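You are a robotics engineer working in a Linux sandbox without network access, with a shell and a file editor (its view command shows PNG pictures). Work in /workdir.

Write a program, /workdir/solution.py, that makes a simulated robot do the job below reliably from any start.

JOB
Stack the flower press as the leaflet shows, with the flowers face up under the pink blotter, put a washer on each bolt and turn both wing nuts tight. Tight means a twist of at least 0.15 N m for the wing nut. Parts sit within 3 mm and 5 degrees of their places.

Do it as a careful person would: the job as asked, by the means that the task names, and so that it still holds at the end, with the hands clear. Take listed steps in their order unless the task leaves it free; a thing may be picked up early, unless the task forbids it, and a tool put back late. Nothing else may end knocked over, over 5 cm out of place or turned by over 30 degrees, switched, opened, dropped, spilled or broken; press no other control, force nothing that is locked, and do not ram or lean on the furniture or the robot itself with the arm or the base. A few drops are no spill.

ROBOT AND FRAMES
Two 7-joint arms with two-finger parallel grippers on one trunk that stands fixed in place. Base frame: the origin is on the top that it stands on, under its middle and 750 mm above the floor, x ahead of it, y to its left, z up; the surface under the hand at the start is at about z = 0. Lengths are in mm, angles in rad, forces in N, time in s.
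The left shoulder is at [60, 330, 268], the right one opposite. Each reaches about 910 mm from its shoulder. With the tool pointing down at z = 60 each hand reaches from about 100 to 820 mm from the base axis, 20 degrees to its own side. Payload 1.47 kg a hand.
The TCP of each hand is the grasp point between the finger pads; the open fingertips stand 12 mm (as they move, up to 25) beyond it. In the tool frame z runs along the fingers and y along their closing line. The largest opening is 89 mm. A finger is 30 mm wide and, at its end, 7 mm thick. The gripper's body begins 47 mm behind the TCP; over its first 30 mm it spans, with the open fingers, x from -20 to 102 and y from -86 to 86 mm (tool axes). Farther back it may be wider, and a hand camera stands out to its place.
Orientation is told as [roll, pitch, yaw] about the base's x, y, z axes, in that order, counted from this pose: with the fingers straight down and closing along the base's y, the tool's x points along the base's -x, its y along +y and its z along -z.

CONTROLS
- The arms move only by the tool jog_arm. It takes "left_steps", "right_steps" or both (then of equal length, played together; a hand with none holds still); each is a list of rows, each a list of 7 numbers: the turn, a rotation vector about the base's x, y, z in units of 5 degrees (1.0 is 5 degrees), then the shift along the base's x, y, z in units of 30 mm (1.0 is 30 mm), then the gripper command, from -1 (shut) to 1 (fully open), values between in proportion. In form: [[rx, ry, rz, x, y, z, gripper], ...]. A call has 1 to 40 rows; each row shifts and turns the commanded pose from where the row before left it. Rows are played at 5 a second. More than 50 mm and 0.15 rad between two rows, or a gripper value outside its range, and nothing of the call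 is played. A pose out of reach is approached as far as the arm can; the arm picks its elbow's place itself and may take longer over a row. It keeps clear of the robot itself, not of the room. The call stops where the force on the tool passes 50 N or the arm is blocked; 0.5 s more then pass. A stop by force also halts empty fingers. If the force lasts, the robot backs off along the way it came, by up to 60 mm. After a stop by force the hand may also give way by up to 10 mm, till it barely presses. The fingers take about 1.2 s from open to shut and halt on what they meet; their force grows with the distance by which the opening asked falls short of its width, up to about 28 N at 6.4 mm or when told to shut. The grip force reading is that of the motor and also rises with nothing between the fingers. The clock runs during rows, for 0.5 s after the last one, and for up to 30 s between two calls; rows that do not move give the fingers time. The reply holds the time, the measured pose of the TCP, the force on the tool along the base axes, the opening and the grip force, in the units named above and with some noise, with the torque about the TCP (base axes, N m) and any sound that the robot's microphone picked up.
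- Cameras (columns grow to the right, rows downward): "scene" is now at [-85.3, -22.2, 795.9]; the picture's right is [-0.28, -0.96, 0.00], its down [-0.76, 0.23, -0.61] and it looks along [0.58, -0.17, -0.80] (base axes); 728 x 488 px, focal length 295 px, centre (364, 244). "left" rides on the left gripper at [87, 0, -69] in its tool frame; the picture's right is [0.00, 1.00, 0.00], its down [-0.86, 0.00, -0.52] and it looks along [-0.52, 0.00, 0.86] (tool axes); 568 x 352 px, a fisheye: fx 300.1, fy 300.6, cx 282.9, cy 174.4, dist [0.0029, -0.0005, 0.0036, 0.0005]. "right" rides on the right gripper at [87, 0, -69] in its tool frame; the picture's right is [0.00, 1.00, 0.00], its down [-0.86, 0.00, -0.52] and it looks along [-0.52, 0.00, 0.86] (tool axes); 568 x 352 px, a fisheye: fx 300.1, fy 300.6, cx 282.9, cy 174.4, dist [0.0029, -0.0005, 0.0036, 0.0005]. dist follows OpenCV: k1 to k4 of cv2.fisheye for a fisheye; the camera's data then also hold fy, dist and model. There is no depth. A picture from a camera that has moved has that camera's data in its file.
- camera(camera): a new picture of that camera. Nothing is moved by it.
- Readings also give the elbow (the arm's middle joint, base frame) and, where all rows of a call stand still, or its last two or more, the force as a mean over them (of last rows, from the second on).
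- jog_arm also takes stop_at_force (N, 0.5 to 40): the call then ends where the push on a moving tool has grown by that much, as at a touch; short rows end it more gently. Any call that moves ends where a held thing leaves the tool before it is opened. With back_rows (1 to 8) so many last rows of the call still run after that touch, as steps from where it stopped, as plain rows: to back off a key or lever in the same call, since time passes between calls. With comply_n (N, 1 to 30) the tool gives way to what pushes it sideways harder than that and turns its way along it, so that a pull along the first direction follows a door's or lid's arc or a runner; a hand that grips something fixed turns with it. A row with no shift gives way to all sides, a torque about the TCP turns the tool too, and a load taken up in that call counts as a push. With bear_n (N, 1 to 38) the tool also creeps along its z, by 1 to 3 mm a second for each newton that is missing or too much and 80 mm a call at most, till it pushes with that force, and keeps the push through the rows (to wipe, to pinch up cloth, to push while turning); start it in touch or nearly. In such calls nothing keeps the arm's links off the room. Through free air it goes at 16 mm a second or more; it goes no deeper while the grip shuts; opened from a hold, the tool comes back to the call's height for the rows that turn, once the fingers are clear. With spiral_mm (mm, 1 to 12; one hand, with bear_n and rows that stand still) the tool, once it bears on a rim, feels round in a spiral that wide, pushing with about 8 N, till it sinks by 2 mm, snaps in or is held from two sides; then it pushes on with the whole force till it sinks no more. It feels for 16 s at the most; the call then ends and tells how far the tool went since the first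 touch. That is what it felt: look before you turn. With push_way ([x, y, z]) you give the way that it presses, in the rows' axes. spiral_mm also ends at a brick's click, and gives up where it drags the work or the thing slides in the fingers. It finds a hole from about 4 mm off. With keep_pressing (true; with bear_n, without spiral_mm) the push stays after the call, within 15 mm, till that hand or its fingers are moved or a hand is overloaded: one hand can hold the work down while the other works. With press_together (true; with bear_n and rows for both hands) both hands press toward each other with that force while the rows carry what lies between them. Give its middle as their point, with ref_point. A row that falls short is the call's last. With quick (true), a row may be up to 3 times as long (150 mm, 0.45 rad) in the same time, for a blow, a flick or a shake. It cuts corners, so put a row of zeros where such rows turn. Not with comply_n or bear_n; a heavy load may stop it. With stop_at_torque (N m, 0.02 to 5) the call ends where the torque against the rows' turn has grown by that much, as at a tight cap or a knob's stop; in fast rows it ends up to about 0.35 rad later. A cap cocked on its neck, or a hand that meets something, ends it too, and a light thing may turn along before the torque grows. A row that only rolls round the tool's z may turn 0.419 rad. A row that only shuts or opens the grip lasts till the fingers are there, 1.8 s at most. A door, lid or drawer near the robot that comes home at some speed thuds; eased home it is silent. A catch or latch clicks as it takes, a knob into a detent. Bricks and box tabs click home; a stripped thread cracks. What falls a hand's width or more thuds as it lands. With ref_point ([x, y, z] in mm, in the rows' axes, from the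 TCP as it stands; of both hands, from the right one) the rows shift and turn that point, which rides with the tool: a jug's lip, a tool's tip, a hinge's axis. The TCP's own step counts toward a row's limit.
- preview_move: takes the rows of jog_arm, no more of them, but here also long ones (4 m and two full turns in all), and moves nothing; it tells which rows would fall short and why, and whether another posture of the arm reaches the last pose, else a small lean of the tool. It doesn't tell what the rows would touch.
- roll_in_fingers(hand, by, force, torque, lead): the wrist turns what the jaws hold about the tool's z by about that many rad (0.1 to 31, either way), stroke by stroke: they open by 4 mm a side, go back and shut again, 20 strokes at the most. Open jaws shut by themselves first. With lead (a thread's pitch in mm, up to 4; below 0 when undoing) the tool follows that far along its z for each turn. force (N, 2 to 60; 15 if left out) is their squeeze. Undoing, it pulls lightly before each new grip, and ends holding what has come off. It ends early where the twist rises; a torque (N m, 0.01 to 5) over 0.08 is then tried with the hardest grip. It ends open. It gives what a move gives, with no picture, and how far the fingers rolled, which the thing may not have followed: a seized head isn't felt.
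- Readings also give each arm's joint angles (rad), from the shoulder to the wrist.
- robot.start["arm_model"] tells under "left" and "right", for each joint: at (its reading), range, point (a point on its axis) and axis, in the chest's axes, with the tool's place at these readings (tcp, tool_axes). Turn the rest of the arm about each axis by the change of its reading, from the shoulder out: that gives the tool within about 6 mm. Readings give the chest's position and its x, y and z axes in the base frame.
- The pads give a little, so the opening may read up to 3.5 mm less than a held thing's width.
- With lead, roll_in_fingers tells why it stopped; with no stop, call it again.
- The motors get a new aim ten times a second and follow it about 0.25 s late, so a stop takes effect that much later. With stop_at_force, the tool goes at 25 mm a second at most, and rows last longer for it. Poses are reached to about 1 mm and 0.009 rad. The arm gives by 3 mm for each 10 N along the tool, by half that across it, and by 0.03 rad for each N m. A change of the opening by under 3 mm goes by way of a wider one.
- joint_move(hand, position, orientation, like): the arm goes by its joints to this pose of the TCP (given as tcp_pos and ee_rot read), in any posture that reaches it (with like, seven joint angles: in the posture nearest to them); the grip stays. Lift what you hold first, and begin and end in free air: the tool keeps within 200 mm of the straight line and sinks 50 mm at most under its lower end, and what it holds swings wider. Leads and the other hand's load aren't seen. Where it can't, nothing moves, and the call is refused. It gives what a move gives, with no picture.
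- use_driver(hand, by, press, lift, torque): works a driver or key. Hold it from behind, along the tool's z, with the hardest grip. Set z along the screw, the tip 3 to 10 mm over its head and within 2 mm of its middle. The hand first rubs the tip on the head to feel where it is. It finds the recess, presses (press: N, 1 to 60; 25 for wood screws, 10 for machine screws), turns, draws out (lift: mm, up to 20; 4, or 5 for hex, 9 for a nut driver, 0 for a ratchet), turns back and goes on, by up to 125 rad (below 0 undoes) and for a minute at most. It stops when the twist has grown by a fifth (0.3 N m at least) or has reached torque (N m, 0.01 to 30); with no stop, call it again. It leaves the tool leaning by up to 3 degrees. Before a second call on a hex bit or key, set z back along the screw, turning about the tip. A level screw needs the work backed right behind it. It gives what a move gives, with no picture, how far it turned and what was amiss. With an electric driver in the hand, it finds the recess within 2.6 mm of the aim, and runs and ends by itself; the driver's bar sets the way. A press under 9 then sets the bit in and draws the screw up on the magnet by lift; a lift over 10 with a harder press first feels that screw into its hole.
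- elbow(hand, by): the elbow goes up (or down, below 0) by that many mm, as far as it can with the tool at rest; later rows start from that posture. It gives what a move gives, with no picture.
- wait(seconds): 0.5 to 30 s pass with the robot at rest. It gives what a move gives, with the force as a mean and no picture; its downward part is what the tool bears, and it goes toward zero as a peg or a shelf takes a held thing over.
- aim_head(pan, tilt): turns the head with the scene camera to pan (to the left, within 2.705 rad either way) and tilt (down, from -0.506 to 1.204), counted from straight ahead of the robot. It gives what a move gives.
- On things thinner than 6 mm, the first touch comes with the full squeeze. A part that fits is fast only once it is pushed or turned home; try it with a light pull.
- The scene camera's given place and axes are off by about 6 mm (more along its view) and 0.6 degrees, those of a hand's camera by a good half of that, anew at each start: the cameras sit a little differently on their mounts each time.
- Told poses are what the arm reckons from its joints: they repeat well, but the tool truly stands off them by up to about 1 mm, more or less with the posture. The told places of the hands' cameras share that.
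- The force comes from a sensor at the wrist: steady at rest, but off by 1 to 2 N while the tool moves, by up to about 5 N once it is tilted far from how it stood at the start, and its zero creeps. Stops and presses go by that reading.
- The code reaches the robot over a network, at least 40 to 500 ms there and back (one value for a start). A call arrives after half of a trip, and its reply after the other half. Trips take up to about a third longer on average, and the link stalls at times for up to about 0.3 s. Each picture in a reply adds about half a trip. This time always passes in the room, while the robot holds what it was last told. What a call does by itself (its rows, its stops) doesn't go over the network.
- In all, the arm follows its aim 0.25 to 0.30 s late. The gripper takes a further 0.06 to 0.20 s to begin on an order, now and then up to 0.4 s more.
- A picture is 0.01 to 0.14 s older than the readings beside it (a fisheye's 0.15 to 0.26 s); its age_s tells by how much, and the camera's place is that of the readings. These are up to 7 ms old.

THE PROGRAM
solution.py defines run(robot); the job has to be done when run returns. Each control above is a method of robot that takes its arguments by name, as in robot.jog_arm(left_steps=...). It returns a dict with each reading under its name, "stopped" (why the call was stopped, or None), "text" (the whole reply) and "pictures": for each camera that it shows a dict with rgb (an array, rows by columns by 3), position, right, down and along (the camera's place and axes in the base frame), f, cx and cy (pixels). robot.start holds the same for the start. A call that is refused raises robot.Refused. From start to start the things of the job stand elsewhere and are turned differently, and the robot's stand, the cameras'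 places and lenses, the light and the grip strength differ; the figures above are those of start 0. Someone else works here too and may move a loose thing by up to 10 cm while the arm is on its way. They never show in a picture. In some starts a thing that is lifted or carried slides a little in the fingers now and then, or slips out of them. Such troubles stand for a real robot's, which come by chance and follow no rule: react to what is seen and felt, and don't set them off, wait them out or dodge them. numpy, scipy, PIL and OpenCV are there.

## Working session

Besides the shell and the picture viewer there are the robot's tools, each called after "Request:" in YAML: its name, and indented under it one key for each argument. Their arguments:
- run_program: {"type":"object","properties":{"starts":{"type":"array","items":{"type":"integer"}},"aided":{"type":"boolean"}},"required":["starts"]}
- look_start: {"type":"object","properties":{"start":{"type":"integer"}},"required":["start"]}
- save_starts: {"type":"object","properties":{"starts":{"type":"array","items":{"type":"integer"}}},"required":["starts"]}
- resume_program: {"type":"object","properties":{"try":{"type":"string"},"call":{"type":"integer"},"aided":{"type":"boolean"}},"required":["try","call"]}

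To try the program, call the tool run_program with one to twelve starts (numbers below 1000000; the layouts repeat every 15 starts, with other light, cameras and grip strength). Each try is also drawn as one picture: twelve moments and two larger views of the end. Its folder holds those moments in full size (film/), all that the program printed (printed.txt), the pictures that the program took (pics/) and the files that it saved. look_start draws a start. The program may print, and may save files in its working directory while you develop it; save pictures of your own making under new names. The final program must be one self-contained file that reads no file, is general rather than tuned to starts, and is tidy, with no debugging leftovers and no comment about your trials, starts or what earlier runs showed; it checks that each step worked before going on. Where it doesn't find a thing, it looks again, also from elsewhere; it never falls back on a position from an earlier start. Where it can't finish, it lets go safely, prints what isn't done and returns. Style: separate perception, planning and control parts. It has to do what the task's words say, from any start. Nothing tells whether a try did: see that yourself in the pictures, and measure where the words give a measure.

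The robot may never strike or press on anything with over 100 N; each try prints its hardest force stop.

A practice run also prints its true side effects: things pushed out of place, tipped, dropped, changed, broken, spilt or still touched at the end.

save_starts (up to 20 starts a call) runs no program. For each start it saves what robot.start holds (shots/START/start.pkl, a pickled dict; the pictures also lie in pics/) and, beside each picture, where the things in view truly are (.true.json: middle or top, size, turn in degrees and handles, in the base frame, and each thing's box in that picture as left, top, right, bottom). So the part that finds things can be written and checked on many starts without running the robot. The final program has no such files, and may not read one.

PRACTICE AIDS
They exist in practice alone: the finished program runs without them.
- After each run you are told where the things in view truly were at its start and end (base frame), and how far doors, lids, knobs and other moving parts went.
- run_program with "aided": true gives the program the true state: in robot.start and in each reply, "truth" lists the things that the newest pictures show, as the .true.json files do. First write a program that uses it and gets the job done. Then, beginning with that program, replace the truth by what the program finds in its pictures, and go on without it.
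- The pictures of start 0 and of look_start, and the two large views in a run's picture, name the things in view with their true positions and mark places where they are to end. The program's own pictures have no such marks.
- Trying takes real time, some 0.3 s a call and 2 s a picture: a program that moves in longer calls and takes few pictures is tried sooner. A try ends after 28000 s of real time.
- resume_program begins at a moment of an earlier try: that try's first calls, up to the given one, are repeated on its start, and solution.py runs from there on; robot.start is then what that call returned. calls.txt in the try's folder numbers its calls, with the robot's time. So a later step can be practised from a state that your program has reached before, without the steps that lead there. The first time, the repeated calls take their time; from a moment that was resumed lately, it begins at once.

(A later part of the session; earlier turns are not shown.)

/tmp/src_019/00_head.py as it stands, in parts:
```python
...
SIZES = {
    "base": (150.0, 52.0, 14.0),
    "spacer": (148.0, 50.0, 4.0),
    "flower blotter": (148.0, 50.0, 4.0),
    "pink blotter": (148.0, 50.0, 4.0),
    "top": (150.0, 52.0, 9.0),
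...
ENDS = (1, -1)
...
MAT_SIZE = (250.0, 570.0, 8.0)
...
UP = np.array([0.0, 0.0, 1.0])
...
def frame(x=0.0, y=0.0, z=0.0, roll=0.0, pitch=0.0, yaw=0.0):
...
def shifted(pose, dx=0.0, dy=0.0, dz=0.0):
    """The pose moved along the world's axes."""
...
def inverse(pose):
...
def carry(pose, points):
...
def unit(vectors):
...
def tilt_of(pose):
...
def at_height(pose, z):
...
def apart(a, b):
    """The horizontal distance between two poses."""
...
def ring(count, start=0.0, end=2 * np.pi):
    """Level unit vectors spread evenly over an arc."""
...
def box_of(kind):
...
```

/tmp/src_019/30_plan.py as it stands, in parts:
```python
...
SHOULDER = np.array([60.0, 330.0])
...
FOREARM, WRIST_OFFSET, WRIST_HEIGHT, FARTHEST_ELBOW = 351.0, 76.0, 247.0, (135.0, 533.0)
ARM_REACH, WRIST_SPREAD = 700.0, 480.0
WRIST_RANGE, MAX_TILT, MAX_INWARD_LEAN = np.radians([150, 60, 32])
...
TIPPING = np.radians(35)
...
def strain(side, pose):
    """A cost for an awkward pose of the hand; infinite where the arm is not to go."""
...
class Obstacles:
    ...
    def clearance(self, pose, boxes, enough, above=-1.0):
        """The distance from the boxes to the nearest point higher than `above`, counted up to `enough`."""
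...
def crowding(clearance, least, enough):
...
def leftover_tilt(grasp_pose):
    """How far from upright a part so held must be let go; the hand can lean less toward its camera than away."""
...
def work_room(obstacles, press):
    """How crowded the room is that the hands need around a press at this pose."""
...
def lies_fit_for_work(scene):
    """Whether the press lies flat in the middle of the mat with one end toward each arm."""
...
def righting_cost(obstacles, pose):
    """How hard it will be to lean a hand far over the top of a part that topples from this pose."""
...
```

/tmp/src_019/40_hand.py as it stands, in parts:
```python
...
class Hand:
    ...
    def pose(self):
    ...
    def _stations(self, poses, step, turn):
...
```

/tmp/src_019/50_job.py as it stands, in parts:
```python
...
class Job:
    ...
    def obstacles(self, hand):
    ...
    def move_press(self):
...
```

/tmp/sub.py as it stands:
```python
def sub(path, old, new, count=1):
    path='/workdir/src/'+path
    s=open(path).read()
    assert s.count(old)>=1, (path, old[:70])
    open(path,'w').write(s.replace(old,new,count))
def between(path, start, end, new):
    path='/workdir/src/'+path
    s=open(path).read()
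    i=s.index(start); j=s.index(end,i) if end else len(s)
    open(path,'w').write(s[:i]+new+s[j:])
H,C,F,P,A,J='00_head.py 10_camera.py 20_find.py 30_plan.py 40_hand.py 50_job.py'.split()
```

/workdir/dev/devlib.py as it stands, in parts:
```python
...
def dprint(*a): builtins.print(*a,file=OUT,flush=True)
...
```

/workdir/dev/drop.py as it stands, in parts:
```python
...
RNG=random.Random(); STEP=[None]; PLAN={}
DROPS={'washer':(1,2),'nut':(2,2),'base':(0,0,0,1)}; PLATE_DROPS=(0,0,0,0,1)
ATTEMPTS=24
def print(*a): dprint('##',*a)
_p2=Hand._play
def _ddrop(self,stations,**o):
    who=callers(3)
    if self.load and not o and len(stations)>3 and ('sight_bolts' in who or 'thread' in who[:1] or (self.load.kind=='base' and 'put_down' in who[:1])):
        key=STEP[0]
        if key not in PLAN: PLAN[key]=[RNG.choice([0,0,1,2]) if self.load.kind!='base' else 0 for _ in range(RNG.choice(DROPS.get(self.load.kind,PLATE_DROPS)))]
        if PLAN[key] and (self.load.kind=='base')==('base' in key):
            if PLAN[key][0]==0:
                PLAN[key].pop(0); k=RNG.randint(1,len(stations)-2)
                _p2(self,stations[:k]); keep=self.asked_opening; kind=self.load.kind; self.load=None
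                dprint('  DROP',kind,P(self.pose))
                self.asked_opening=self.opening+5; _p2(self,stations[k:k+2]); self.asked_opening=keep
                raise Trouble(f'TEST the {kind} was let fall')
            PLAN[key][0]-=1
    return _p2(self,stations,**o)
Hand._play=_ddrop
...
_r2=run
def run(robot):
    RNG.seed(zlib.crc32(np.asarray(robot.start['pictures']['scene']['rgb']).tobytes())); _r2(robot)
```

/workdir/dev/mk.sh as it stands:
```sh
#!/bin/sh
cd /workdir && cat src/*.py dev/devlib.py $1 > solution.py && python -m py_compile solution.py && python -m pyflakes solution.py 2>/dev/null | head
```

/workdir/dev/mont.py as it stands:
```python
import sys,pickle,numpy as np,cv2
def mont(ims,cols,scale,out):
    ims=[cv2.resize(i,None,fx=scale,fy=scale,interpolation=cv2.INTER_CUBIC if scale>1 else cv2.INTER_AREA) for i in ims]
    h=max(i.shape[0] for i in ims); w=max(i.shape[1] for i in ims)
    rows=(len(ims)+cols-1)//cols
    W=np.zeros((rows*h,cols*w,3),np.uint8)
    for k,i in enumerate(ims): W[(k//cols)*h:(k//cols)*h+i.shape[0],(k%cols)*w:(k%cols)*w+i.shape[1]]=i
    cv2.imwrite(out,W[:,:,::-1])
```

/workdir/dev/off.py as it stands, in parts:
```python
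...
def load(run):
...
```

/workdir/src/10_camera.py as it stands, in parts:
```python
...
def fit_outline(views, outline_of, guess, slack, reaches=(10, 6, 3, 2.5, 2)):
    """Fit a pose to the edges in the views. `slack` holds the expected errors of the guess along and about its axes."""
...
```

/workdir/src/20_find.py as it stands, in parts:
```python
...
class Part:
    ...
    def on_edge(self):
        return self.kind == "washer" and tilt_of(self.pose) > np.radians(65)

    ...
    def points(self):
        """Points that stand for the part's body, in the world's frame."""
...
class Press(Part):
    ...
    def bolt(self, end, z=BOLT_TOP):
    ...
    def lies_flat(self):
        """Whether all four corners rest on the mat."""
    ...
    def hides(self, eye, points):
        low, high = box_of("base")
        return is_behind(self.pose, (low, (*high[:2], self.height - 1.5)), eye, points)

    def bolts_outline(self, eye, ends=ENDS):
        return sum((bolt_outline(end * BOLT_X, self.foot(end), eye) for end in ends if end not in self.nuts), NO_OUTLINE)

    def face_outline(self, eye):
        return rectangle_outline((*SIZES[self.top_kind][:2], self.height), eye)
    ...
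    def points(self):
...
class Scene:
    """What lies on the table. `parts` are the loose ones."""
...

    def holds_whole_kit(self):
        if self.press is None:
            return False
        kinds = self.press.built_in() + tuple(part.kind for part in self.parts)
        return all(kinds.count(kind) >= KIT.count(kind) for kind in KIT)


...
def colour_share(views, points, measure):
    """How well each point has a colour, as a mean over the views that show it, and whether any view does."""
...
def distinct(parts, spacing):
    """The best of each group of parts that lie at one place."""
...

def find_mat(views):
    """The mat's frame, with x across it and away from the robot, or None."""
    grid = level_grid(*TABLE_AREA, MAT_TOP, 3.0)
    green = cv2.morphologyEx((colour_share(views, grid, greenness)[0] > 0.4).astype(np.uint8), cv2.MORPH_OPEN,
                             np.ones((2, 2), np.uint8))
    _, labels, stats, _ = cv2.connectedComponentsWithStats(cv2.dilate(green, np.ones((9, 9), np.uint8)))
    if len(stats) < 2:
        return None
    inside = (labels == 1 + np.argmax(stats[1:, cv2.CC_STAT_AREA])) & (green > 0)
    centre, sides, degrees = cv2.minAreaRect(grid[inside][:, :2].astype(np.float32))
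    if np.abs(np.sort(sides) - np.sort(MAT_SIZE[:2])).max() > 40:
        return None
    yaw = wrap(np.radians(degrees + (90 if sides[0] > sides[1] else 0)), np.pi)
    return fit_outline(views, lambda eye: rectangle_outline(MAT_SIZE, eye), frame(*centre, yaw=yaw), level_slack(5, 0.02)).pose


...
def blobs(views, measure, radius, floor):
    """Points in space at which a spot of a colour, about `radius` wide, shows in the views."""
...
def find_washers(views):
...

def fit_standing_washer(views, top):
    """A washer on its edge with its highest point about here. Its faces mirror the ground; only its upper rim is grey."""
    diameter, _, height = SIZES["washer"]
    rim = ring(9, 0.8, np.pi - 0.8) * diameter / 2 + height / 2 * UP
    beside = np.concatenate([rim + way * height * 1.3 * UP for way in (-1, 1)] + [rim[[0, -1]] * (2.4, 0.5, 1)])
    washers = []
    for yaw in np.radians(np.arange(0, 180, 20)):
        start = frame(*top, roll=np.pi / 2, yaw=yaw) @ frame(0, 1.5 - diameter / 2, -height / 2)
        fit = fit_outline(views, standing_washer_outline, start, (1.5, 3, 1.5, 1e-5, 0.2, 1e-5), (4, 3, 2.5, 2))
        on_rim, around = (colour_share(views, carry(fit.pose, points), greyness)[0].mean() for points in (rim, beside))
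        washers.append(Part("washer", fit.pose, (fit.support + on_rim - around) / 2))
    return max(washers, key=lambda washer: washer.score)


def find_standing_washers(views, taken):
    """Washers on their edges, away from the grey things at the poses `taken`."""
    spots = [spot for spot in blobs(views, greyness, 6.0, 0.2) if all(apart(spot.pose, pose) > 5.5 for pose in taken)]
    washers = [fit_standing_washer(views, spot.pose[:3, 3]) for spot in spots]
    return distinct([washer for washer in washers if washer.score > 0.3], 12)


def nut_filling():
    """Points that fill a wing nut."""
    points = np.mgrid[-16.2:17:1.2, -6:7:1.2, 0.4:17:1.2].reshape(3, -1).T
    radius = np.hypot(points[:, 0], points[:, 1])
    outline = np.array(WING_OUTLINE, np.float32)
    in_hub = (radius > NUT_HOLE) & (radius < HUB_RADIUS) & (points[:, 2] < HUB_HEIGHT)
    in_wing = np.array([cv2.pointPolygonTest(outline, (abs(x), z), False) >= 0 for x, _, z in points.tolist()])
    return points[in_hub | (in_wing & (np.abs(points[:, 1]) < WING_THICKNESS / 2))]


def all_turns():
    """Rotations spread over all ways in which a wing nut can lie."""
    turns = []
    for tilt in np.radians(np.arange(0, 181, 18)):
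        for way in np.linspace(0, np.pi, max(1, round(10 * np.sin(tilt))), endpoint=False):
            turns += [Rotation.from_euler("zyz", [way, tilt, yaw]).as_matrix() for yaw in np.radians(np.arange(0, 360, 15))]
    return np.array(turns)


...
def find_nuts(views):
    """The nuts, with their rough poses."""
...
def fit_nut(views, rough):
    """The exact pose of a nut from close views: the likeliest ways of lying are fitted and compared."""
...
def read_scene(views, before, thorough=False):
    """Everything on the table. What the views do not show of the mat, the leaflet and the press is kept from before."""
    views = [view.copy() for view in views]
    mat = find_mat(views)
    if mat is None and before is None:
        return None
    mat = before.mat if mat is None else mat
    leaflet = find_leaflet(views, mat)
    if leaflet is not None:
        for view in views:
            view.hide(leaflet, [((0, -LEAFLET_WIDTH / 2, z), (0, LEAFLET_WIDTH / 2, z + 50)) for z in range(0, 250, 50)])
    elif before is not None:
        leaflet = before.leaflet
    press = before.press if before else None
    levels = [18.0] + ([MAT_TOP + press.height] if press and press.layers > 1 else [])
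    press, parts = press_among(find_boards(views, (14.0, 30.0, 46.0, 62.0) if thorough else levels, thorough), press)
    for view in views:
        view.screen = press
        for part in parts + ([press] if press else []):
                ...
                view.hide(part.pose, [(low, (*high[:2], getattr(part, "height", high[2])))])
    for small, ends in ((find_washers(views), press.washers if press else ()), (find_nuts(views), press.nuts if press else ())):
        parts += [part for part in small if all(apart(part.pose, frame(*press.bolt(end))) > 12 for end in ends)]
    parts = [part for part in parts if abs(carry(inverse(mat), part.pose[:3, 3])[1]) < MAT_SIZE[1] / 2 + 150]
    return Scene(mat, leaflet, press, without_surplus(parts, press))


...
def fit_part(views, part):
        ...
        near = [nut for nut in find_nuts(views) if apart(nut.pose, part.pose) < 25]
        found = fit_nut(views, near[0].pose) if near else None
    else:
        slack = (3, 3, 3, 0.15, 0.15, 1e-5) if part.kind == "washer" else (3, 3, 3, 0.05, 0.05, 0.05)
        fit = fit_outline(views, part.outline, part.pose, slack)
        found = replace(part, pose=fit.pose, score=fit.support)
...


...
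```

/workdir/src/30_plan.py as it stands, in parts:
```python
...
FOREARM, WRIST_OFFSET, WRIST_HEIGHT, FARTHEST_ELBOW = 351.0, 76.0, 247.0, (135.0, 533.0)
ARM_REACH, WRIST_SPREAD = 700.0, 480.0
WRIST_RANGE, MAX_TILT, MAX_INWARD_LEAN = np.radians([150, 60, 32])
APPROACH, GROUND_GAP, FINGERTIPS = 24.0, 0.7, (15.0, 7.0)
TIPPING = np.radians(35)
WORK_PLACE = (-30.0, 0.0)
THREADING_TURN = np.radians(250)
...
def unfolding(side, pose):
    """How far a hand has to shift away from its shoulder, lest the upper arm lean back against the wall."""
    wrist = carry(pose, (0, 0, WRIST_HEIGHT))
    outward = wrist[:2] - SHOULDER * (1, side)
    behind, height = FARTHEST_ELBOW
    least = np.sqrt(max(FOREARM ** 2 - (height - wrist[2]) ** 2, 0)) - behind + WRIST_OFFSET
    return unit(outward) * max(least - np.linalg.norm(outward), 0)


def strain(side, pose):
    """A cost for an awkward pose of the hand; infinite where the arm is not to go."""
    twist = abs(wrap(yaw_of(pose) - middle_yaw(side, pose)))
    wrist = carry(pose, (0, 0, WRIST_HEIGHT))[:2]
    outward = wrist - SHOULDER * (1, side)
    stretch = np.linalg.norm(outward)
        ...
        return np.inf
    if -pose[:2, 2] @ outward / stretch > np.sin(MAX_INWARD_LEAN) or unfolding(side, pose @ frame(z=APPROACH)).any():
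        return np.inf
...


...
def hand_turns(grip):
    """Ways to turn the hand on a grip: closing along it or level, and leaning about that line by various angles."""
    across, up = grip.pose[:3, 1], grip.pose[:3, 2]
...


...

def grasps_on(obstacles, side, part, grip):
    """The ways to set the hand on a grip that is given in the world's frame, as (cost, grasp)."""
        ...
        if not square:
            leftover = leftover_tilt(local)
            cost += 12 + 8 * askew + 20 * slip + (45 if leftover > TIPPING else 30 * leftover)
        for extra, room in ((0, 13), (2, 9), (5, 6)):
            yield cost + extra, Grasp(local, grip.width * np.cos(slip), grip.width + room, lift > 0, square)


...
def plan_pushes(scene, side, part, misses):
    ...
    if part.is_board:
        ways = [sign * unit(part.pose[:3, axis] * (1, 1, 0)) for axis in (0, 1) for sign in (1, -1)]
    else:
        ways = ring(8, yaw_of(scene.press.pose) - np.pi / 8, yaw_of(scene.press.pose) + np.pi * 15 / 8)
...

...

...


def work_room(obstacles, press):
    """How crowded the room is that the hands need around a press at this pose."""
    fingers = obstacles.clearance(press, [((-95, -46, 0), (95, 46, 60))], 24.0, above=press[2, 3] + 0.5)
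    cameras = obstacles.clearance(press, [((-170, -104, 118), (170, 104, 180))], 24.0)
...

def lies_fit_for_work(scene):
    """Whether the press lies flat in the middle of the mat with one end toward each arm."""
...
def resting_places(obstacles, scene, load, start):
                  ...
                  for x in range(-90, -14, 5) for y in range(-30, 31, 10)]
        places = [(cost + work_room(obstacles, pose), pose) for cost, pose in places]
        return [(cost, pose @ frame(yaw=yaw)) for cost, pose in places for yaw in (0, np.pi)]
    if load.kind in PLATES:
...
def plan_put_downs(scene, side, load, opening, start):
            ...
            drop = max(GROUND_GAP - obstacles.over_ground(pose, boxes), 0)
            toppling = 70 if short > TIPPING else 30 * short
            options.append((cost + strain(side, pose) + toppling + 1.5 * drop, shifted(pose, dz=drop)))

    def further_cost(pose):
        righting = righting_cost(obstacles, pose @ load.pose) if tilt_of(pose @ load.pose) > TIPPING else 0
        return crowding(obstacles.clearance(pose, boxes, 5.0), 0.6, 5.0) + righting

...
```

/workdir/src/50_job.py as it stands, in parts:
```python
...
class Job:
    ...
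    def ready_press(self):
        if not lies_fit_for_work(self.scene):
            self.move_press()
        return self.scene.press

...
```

View /tmp/a.png

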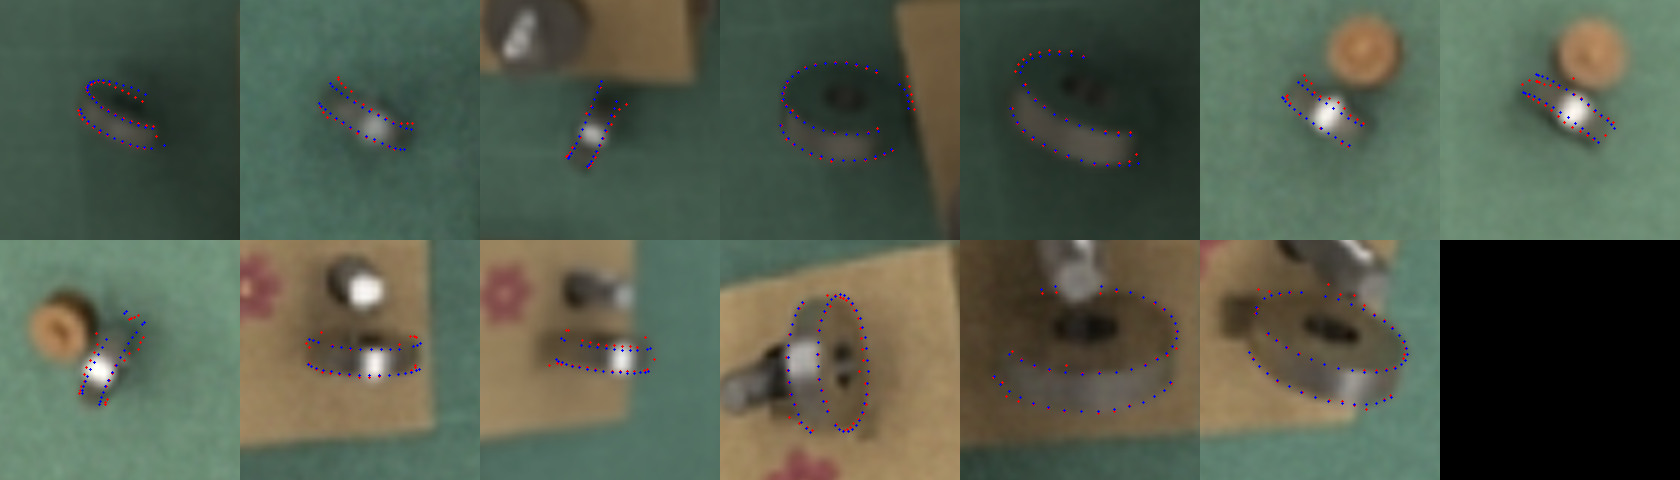

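```bash
cd /workdir; cat > /tmp/e.py <<'E'
exec(open('/tmp/sub.py').read())
between(F,'def fit_standing_washer(views, top):','def nut_filling():','''def fit_standing_washer(views, top):
    """A washer on its edge whose highest point is about here. Its faces mirror the ground; its upper rim is grey."""
    diameter, _, height = SIZES["washer"]
    rim = ring(9, 0.8, np.pi - 0.8) * diameter / 2 + height / 2 * UP
    beside = np.concatenate([rim + way * height * 1.3 * UP for way in (-1, 1)] + [rim[[0, -1]] * (2.4, 0.5, 1)])
    washers = []
    for roll, yaw in np.radians([*product([90], range(0, 180, 20)), *product([60], range(0, 360, 30))]):
        start = frame(*top, roll=roll, yaw=yaw) @ frame(0, 1.5 - diameter / 2, -height / 2)
        fit = fit_outline(views, standing_washer_outline, start, (1.5, 3, 1.5, 0.04, 0.2, 1e-5), (4, 3, 2.5, 2))
        on_rim, around = (colour_share(views, carry(fit.pose, points), greyness)[0].mean() for points in (rim, beside))
        washers.append(Part("washer", fit.pose, (fit.support + on_rim - around) / 2))
    return max(washers, key=lambda washer: washer.score)


def find_standing_washers(views, mat, press):
    bolts = [frame(*press.bolt(end)) for end in ENDS] if press else []
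    washers = [fit_standing_washer(views, spot.pose[:3, 3]) for spot in blobs(views, greyness, 6.0, 0.2)
               if lies_about(mat, spot) and all(apart(spot.pose, bolt) > 5.5 for bolt in bolts)]
    return [washer for washer in washers if washer.score > 0.52]


''')
sub(F,'tilt_of(self.pose) > np.radians(65)','tilt_of(self.pose) > np.radians(50)')
sub(F,'''def find_mat(views):''','''def lies_about(mat, part):
    return abs(carry(inverse(mat), part.pose[:3, 3])[1]) < MAT_SIZE[1] / 2 + 150


def find_mat(views):''')
between(F,'    for small, ends in ((find_washers(views)','    return Scene(mat, leaflet, press, without','''    washers = distinct(find_washers(views) + (find_standing_washers(views, mat, press) if thorough else []), 12)
    for small, ends in ((washers, press.washers if press else ()), (find_nuts(views), press.nuts if press else ())):
        parts += [part for part in small if all(apart(part.pose, frame(*press.bolt(end))) > 12 for end in ends)]
    parts = [part for part in parts if lies_about(mat, part)]
''')
sub(F,'''        found = fit_nut(views, near[0].pose) if near else None
    else:''','''        found = fit_nut(views, near[0].pose) if near else None
    elif part.on_edge:
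        found = fit_standing_washer(views, max(part.points(), key=lambda point: point[2]))
    else:''')
# tipping
sub(P,'TIPPING = np.radians(35)\n','UPSIDE_DOWN = np.radians(146)\n')
sub(P,'''def grasps_on(obstacles, side, part, grip):''','''def toppling_cost(kind, tilt):
    """A cost for letting go of a part at this tilt: it may not come to lie upright, or may stay upside down."""
    if tilt < np.radians(35 if kind == "nut" else 65):
        return 30 * tilt
    return 70 if tilt < UPSIDE_DOWN else 130


def grasps_on(obstacles, side, part, grip):''')
sub(P,'''            leftover = leftover_tilt(local)
            cost += 12 + 8 * askew + 20 * slip + (45 if leftover > TIPPING else 30 * leftover)
''','''            cost += 12 + 8 * askew + 20 * slip + min(toppling_cost(part.kind, leftover_tilt(local)), 45)
''')
sub(P,'''            toppling = 70 if short > TIPPING else 30 * short
            options.append((cost + strain(side, pose) + toppling + 1.5 * drop, shifted(pose, dz=drop)))
''','''            trouble = strain(side, pose) + toppling_cost(load.kind, short) + 1.5 * drop
            options.append((cost + trouble, shifted(pose, dz=drop)))
''')
sub(P,'''        righting = righting_cost(obstacles, pose @ load.pose) if tilt_of(pose @ load.pose) > TIPPING else 0
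''','''        topples = toppling_cost(load.kind, tilt_of(pose @ load.pose)) >= 70
        righting = righting_cost(obstacles, pose @ load.pose) if topples else 0
''')
E
python /tmp/e.py; grep -n "TIPPING" src/*.py; sh dev/gs.sh 019_start60 "DROP" 14 170; grep -n "read_scene" -A9 runs/019_start60/out.txt | grep "flower" | head -5
```

```text
  DROP flower blotter (428.9 89.9 94.2 | 0.0 0.0 89.2)
##  TEST the flower blotter was let fall.
 > fit_part #28 flower blotter (430.0 91.0 48.4 | 61.4 0.5 90.1) s0.93
 > plan_grasps #44 [[37.71, grasp (38.0 -0.0 23.6 | 0.0 0.0 0.0) w50 o63 g1 sq0
 > plan_grasps #46 [[35.11, grasp (38.0 0.0 23.6 | 0.0 0.0 0.0) w50 o63 g1 sq0
 > plan_pushes #47 [[42.04, [(394.0 91.5 87.4 | 0.0 0.0 179.2), (448.0 90.8 87.4 | 0.0 0.0 179.2)]
 > plan_grasps #61 [[37.36, grasp (38.0 -0.0 23.6 | 0.0 0.0 180.0) w50 o63 g1 sq0
 > plan_grasps #63 [[34.76, grasp (38.0 0.0 23.6 | 0.0 0.0 180.0) w50 o63 g1 sq0
 > plan_pushes #64 [[41.73, [(401.9 91.4 87.4 | 0.0 0.0 -90.8), (455.9 90.7 87.4 | 0.0 0.0 -90.8)]
   . 423 l n6 (395.1 90.9 111.2 | 0.0 0.1 179.5) w0.0/0.0 F[0.3, 0.3, -0.1] [push, pick_up]   
   . 427 l n7 (394.1 91.7 90.4 | 0.0 0.1 179.0) w0.0/0.0 F[0.4, 0.3, -0.2] [advance, push] {3.0}  
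   . 429 l n7 (393.8 91.6 85.5 | 0.0 0.1 179.0) w0.0/0.0 F[0.2, 0.4, -0.1] [advance, push] {2.0}  
   . 430 l n1 (394.0 91.7 87.2 | 0.0 0.1 179.0) w0.0/0.0 F[0.4, 0.3, -0.3] [lift, push]   
   . 434 l n18 (447.9 92.2 88.1 | 0.0 0.1 179.0) w0.0/0.0 F[0.3, 0.3, -0.2] [advance, push] {6.0}  
17-      flower blotter (366.3 224.1 17.6 | -2.1 4.7 90.2) s0.58
32-      flower blotter (364.9 221.5 15.7 | -0.4 0.5 88.7) s0.61
87-      flower blotter (366.3 222.1 15.7 | 1.1 0.0 89.1) s0.76
222-      flower blotter (429.6 91.0 49.3 | 61.1 -0.1 90.2) s0.67 cpu 56.7
319-## Trouble with layer 2, the flower blotter: no flower blotter is to be seen.
```

```bash
cd /workdir; grep -n "pic .*close_views', 'pick_up" runs/019_start60/out.txt | tail -4; sed -n 219,232p runs/019_start60/out.txt | cut -c1-150; cat > /tmp/w1.py <<'E'
exec(open('/workdir/dev/off.py').read())
L=load('019_start60')
idx=[i for i,l in enumerate(L) if l['who'][:2]==['close_views','pick_up']][-2:]
mont([L[i]['pic']['rgb'] for i in idx],2,1.3,'/tmp/a.png')
E
python /tmp/w1.py; cat dev/t18.py
```

```text
157:   pic 40 left ['close_views', 'pick_up']
159:   pic 41 left ['close_views', 'pick_up']
230:   pic 57 left ['close_views', 'pick_up']
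232:   pic 58 left ['close_views', 'pick_up']
      nut (553.1 236.7 6.0 | 0.0 0.0 150.0) s0.80
      pink blotter (452.1 220.8 15.9 | 0.3 0.3 89.3) s0.80
      nut (626.0 98.9 -1.7 | 15.7 8.9 1.2) s0.76
      flower blotter (429.6 91.0 49.3 | 61.1 -0.1 90.2) s0.67 cpu 56.7
   . 404 l n13 (412.5 75.5 139.4 | 0.2 -0.3 -180.0) w0.0/0.0 F[0.4, 0.3, -0.4] Tz0.00 J1 37 ey 298 ['travel', 'close_views']   
   pic 55 left ['close_views', 'see_press']
   . 407 l n7 (412.8 -25.1 139.7 | 0.2 -0.3 -179.9) w0.0/0.0 F[0.3, 0.5, -0.5] Tz-0.01 J1 41 ey 254 ['travel', 'close_views']   
   pic 56 left ['close_views', 'see_press']
 > read_press #27 None cpu 0.4
   . 410 l n3 (412.7 -24.4 209.6 | 0.3 -0.2 -180.0) w0.0/0.0 F[0.2, 0.2, -0.4] Tz0.00 J1 41 ey 271 ['lift', 'park']   
   . 415 l n12 (422.5 140.8 139.7 | -0.1 0.1 179.9) w0.0/0.0 F[0.4, 0.3, -0.5] Tz0.00 J1 34 ey 318 ['travel', 'close_views']   
   pic 57 left ['close_views', 'pick_up']
   . 418 l n7 (422.7 40.1 139.5 | -0.1 0.0 180.0) w0.0/0.0 F[0.2, 0.4, -0.2] Tz0.00 J1 39 ey 280 ['travel', 'close_views']   
   pic 58 left ['close_views', 'pick_up']
exec(open('/workdir/dev/off.py').read())
import time,re
# for each run: the first places where no grasp was found -> plan pushes
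for run in sorted(sum([glob.glob(f'/workdir/runs/{r}*') for r in sys.argv[1:]],[])):
    run=run.split('/')[-1]; L=load(run); C=calls(run); txt=open(rundir(run)+'/out.txt').read(); done=[]
    for i,(n,a) in enumerate(C):
        if n!='fit_part' or not i or C[i-1][0] not in('read_scene','read_press'): continue
        j=max(k for k in range(i) if C[k][0]=='read_scene')
        if i-j>2: continue
        p=a[1]
        if any(p.kind==k and apart(p.pose,q)<12 for k,q in done): continue
        done.append((p.kind,p.pose))
        m=re.search(r' > plan_grasps #%d \[(\[([\d.]+))?'%(i+1),txt)
        if not m or (m[2] and float(m[2])<10): continue
        sc=read_scene([view_of(L[k]) for k in C[j][1][0][:4]],C[j][1][1])
        if not any(x.kind==p.kind and apart(x.pose,p.pose)<20 for x in sc.parts+[sc.press]): print(run,"quick survey misses",show(p)); sc.parts.append(p)
        q=min([x for x in sc.parts+[sc.press] if x.kind==p.kind],key=lambda x:apart(x.pose,p.pose))
        f=fit_part([view_of(L[k]) for k in a[0]],q)
        if f is None: continue
        q.pose=f.pose; rel=inverse(sc.press.pose)@q.pose
        print(run[4:],i,q.kind,'L%d'%sc.press.layers,'rel',P(rel),'press mat-x %.0f'%carry(inverse(sc.mat),sc.press.pose[:3,3])[0])
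        t=time.time(); g=sorted(sum([plan_grasps(Obstacles(sc,q),s,q) for s in (1,-1)],[]),key=lambda x:x[0])
        if g: print('      grasp %.0f'%g[0][0],show(g[0][1])); continue
        ps=sorted(sum([plan_pushes(sc,s,q,[]) for s in (1,-1)],[]),key=lambda x:x[0])
        if not ps: print('      NO PUSH')
        for c,(f,l) in ps[:1]: print('      push %.0f'%c,P(inverse(sc.press.pose)@f),np.round((inverse(sc.press.pose)@l)[:2,3]-(inverse(sc.press.pose)@f)[:2,3]),'%.1f s'%(time.time()-t))
```

View /tmp/a.png

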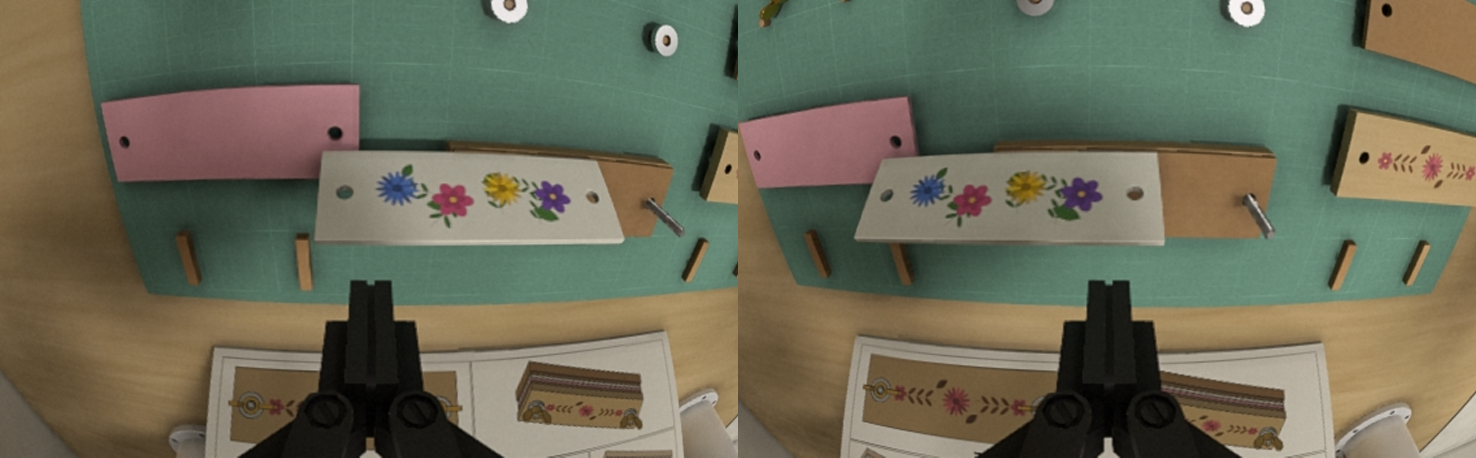

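```bash
cd /workdir; cat > /tmp/e.py <<'E'
exec(open('/tmp/sub.py').read())
sub(P,'''    """Ways to turn the hand on a grip: closing along it or level, and leaning about that line by various angles."""''','''    """Ways to turn the hand on a grip: closing along it or nearer to level, and leaning about that line."""''')
sub(P,'''    turns = []
    for line in [across] + ([unit(across * (1, 1, 0))] if 0.1 < abs(across[2]) < np.sin(grip.slip) else []):
''','''    turns, rise = [], np.arcsin(across[2])
    eased = rise - np.clip(rise, -grip.slip, grip.slip)
    flatter = unit(across * (1, 1, 0)) * np.cos(eased) + UP * np.sin(eased)
    for line in [across] + ([flatter] if abs(rise - eased) > 0.1 and (not eased or grip.width > 40) else []):
''')
sub(P,'''        ways = [sign * unit(part.pose[:3, axis] * (1, 1, 0)) for axis in (0, 1) for sign in (1, -1)]
''','''        axes = (0, 1) if tilt_of(part.pose) < SAFE_FROM_FLIPPING else (0,)
        ways = [sign * unit(part.pose[:3, axis] * (1, 1, 0)) for axis in axes for sign in (1, -1)]
''')
sub(P,'UPSIDE_DOWN = np.radians(146)\n','SAFE_FROM_FLIPPING, UPSIDE_DOWN = np.radians([40, 146])\n')
sub(P,'ARM_REACH, WRIST_SPREAD = 700.0, 480.0\n','REACH_BY_WRIST_HEIGHT, WRIST_SPREAD = ((200.0, 240.0), (560.0, 700.0)), 480.0\n')
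between(P,'    wrist = carry(pose, (0, 0, WRIST_HEIGHT))[:2]\n    outward = wrist - SHOULDER','    if -pose[:2, 2] @ outward','''    wrist = carry(pose, (0, 0, WRIST_HEIGHT))
    outward = wrist[:2] - SHOULDER * (1, side)
    stretch = np.linalg.norm(outward)
    if twist > WRIST_RANGE or tilt_of(pose) > MAX_TILT + 1e-3:
        return np.inf
    if stretch > np.interp(wrist[2], *REACH_BY_WRIST_HEIGHT) or abs(wrist[1]) > WRIST_SPREAD:
        return np.inf
''')
between(P,'    fingers = obstacles.clearance(press, [((-95','def lies_fit_for_work','''    low, high = box_of("base")
    fingers = obstacles.clearance(press, [(low, (*high[:2], 60))], 44.0, above=press[2, 3] + 0.5)
    cameras = obstacles.clearance(press, [((-170, -104, 118), (170, 104, 180))], 24.0)
    return 3 * crowding(fingers, 3, 44.0) + crowding(cameras, 0, 24.0)


''')
sub(P,'''        places = [(cost + work_room(obstacles, pose), pose) for cost, pose in places]
''','''        uneven = 0 if scene.press.lies_flat() else 0.5
        places = [(cost + work_room(obstacles, pose) + uneven * max(55 - apart(pose, scene.press.pose), 0), pose)
                  for cost, pose in places]
''')
sub(F,'''    def holds_whole_kit(self):''','''    def press_is_covered(self):
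        """Whether a loose plate reaches over the press."""
        spans = (np.abs(carry(inverse(self.press.pose), part.points())[:, :2]) for part in self.parts if part.is_board)
        return any(np.all(span < np.array(SIZES["base"][:2]) / 2, 1).any() for span in spans)

    def holds_whole_kit(self):''')
sub(J,'''        if not lies_fit_for_work(self.scene):
            self.move_press()
        return self.scene.press''','''        """The press, set anew if it does not lie fit for the work."""
        if not (lies_fit_for_work(self.scene) and (self.scene.press.sure or self.scene.press_is_covered())):
            self.move_press()
        return self.scene.press''')
E
python /tmp/e.py
python - <<'E'
s=open('/workdir/dev/drop.py').read()
s=s.replace("ATTEMPTS=24\ndef print(*a): dprint('##',*a)\n","""ATTEMPTS=24
SAID=[]
class Abort(BaseException): pass
def print(*a):
    dprint('##',*a); SAID.append(str(a))
    if (len(SAID)>3 and len(set(SAID[-4:]))==1 and 'TEST' not in SAID[-1]) or time.time()-T0>3300: raise Abort()
""").replace("""; _r2(robot)""","""
    try: _r2(robot)
    except Abort: dprint('## [ABORT]')""")
open('/workdir/dev/drop.py','w').write(s)
E
cat dev/t19.py; cat dev/t9.py
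```

```text
exec(open('/workdir/dev/off.py').read())
import time
# nut righting: synthetic states A and B
sc=[a[1] for n,a in calls('018_start55') if n=='read_scene' and a[1] is not None][-1]; sc.parts=[]
print(show(sc.press),P(sc.mat))
rng=np.random.default_rng(0)
for state in 'BA':
  for k in range(8):
    x,y,yaw=rng.uniform(360,570),rng.uniform(-150,300),rng.uniform(0,6.28)
    pose=frame(x,y,0,yaw=yaw)@(frame(roll=np.radians(119)) if state=='B' else frame(roll=np.radians(89),pitch=np.radians(16)))
    nut=Part('nut',pose); nut.pose=shifted(pose,dz=8.3-nut.points()[:,2].min()); sc.parts=[nut]
    if np.all(np.abs(carry(inverse(sc.press.pose),nut.pose[:3,3])[:2])<(95,45)): continue
    story=f'{state} ({x:.0f} {y:.0f}) top {np.degrees(np.arctan2(pose[1,2],pose[0,2])):.0f}:'; t=time.time()
    for step in range(3):
        ob=Obstacles(sc,nut); g=sorted([(c,s,g) for s in (1,-1) for c,g in plan_grasps(ob,s,nut)],key=lambda p:p[0])
        if not g: story+=' NO GRASP'; break
        c,s,g=g[0]; hp=nut.pose@g.pose; load=Part('nut',inverse(g.pose)); sc.parts=[]
        pd=plan_put_downs(sc,s,load,g.width,nut.pose)
        if not pd: story+=' NO PUT'; break
        end=pd[0][1]@load.pose; drop=replace(load,pose=end).points()[:,2].min()-8
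        story+=f' | c{c:.0f} s{s} lean {np.degrees(tilt_of(hp)):.0f}>{np.degrees(tilt_of(pd[0][1])):.0f} left {np.degrees(tilt_of(end)):.0f} drop {drop:.0f} at {end[0,3]:.0f},{end[1,3]:.0f} c{pd[0][0]:.0f}'
        if tilt_of(end)<TIPPING: break
        h=np.arctan2(end[1,2],end[0,2]); nut=Part('nut',frame(*end[:2,3],0,yaw=h+np.pi/2)@frame(roll=np.radians(119))); nut.pose=shifted(nut.pose,dz=8.3-nut.points()[:,2].min()); sc.parts=[nut]
    print(story,'%.0fs'%(time.time()-t))
exec(open('/workdir/dev/data.py').read())
import time
for name,L,T in surveys():
    mat=[p for k,p,_ in T if k=='mat'][0]@frame(yaw=-np.pi/2); leaf=[p for k,p,_ in T if k=='leaflet'][0]@frame(yaw=-np.pi/2)@frame(96,pitch=-LEAFLET_LEAN)
    parts=[Part(k,p) for k,p,t in T if k not in('mat','leaflet','base')]
    for p in parts: p.pose[2,3]=max(p.pose[2,3],0)
    sc=Scene(mat,leaf,Press('base',[p for k,p,_ in T if k=='base'][0]),parts); sc.press.pose[2,3]=8
    out=name[4:]; t0=time.time()
    for p in [sc.press]+parts:
        g=plan_grasps(Obstacles(sc,p),1 if p.pose[1,3]>0 else -1,p)
        out+=' %s:%s'%(p.kind[0],'%.0f'%g[0][0] if g else 'X')
        if p is sc.press: gp=g
    if gp:
        side=1 if sc.press.pose[1,3]>0 else -1
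        load=replace(sc.press,pose=inverse(gp[0][1].pose)); pd=plan_put_downs(sc,side,load,52,sc.press.pose)
        out+='  put %s %s'%(show(pd[0][0]),np.round(carry(inverse(mat),(pd[0][1]@load.pose)[:3,3]))) if pd else ' NOPUT'
    print(out,'%.1f'%(time.time()-t0))
```

```bash
cd /workdir; sed -i 's/<TIPPING/<np.radians(35)/; s/for state in .BA.:/for state in "BC":/; s/else frame(roll=np.radians(89),pitch=np.radians(16)))/else frame(roll=np.pi))/' dev/t19.py; (python dev/t19.py > /tmp/o1 2>&1 &) ; python dev/t9.py; sleep 20; cat /tmp/o1
```

```text
start15 b:2 s:1 f:1 p:1 s:1 t:1 w:3 w:3 n:21 n:1  put 0.39 [-30.   0.   8.] 2.5
start16 b:1 s:1 f:1 p:1 s:1 t:1 w:2 w:2 n:3 n:1  put 0.43 [-30.   0.   8.] 1.9
start17 b:0 s:1 f:1 p:1 s:1 t:1 w:4 w:7 n:4 n:18  put 0.47 [-30.   0.   8.] 3.4
start18 b:1 s:1 f:1 p:1 s:1 t:1 w:2 w:2 n:0 n:0  put 1.02 [-15.   0.   8.] 1.9
start19 b:1 s:1 f:1 p:1 s:1 t:1 w:2 w:2 n:0 n:0  put 1.81 [-70.   0.   8.] 1.9
start20 b:4 s:1 f:1 p:1 s:1 t:1 w:2 w:2 n:3 n:0  put 0.40 [-30.   0.   8.] 1.9
start21 b:0 s:1 f:1 p:1 s:1 t:1 w:2 w:3 n:20 n:0  put 0.39 [-30.   0.   8.] 2.4
start22 b:0 s:1 f:1 p:1 s:1 t:1 w:2 w:2 n:0 n:3  put 0.40 [-30.   0.   8.] 2.0
start8 b:0 s:1 f:1 p:1 s:1 t:1 w:2 w:2 n:0 n:3  put 0.45 [-30.   0.   8.] 2.2
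start9 b:0 s:1 f:1 p:1 s:1 t:1 w:2 w:2 n:1 n:0  put 0.43 [-30.   0.   8.] 2.1
start10 b:0 s:1 f:1 p:1 s:1 t:1 w:3 w:3 n:1 n:0  put 5.96 [-15.   0.   8.] 2.3
start11 b:1 s:1 f:0 p:1 s:1 t:1 w:3 w:5 n:1 n:4  put 0.55 [-30.   0.   8.] 2.7
start12 b:1 s:1 f:1 p:1 s:1 t:1 w:3 w:4 n:6 n:6  put 1.37 [-50.   0.   8.] 2.4
start13 b:0 s:1 f:1 p:1 s:1 t:1 w:2 w:2 n:15 n:3  put 2.48 [-55.   0.   8.] 2.0
start14 b:1 s:1 f:1 p:1 s:1 t:1 w:2 w:2 n:2 n:0  put 0.49 [-30.   0.   8.] 2.1
PRESS (448.1 83.2 8.0 | 0.0 0.0 89.3) L5 w[-1, 1] n[1] s0.86 (467.2 83.3 -0.0 | -0.0 -0.0 2.4)
B (494 -29) top -75: | c53 s-1 lean 60>27 left 32 drop 0 at 521,-15 c20 1s
B (363 216) top -122: | c66 s1 lean 30>57 left 32 drop 11 at 538,186 c40 1s
B (487 178) top 106: | c52 s1 lean 60>27 left 32 drop 0 at 538,186 c20 1s
B (556 217) top -89: | c63 s1 lean 30>57 left 32 drop 11 at 538,186 c38 1s
B (540 -135) top 173: | c57 s1 lean 60>27 left 32 drop 0 at 521,-15 c22 1s
B (397 238) top 105: | c67 s1 lean 60>27 left 32 drop 0 at 509,285 c22 1s
B (386 152) top 143: | c59 s-1 lean 30>57 left 32 drop 11 at 542,86 c40 1s
C (566 158) top 144: | c94 s1 lean 30>8 left 142 drop 2 at 538,186 c79 | c51 s1 lean 60>27 left 32 drop 0 at 538,186 c19 2s
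C (505 25) top -41: | c97 s-1 lean 15>23 left 142 drop 0 at 521,-15 c80 | c52 s-1 lean 60>27 left 32 drop 0 at 521,-15 c19 4s
C (512 86) top 22: | c91 s-1 lean 0>38 left 142 drop 5 at 537,211 c90 | c52 s1 lean 60>27 left 32 drop 0 at 538,186 c19 2s
C (462 250) top -114: | c113 s1 lean 0>38 left 142 drop -0 at 537,211 c80 | c52 s1 lean 60>27 left 32 drop 0 at 538,186 c19 3s
C (547 -48) top 134: | c95 s1 lean 0>38 left 142 drop 1 at 538,186 c91 | c52 s1 lean 60>27 left 32 drop 0 at 538,186 c19 3s
```

```bash
cd /workdir; python - <<'E'
s=open('/workdir/dev/drop.py').read()
s=s.replace("DROPS={'washer':(1,2),'nut':(2,2),'base':(0,0,0,1)}; PLATE_DROPS=(0,0,0,0,1)","DROPS={'washer':(3,3),'nut':(1,2),'base':(0,0,0,1)}; PLATE_DROPS=(0,0,0,0,0,1)")
s=s.replace("""_p2(self,stations[:k]); keep=""","""_p2(self,stations[:k])
                if self.load.kind=='washer' and RNG.random()<0.7:
                    here=frame(*self.aim); ways=[p for p in (at_height(here,max(here[2,3],98))@frame(pitch=a) for a in np.radians([58,50])) if strain(self.side,p)<50 and p[0,2]<0.2]
                    if ways:
                        _p2(self,self._stations([at_height(here,ways[0][2,3]),ways[0]],35,0.14)); stations=[self.aim]*99
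                keep=""")
open('/workdir/dev/drop.py','w').write(s)
E
sh dev/mk.sh dev/drop.py
```

```text
(no output)
```

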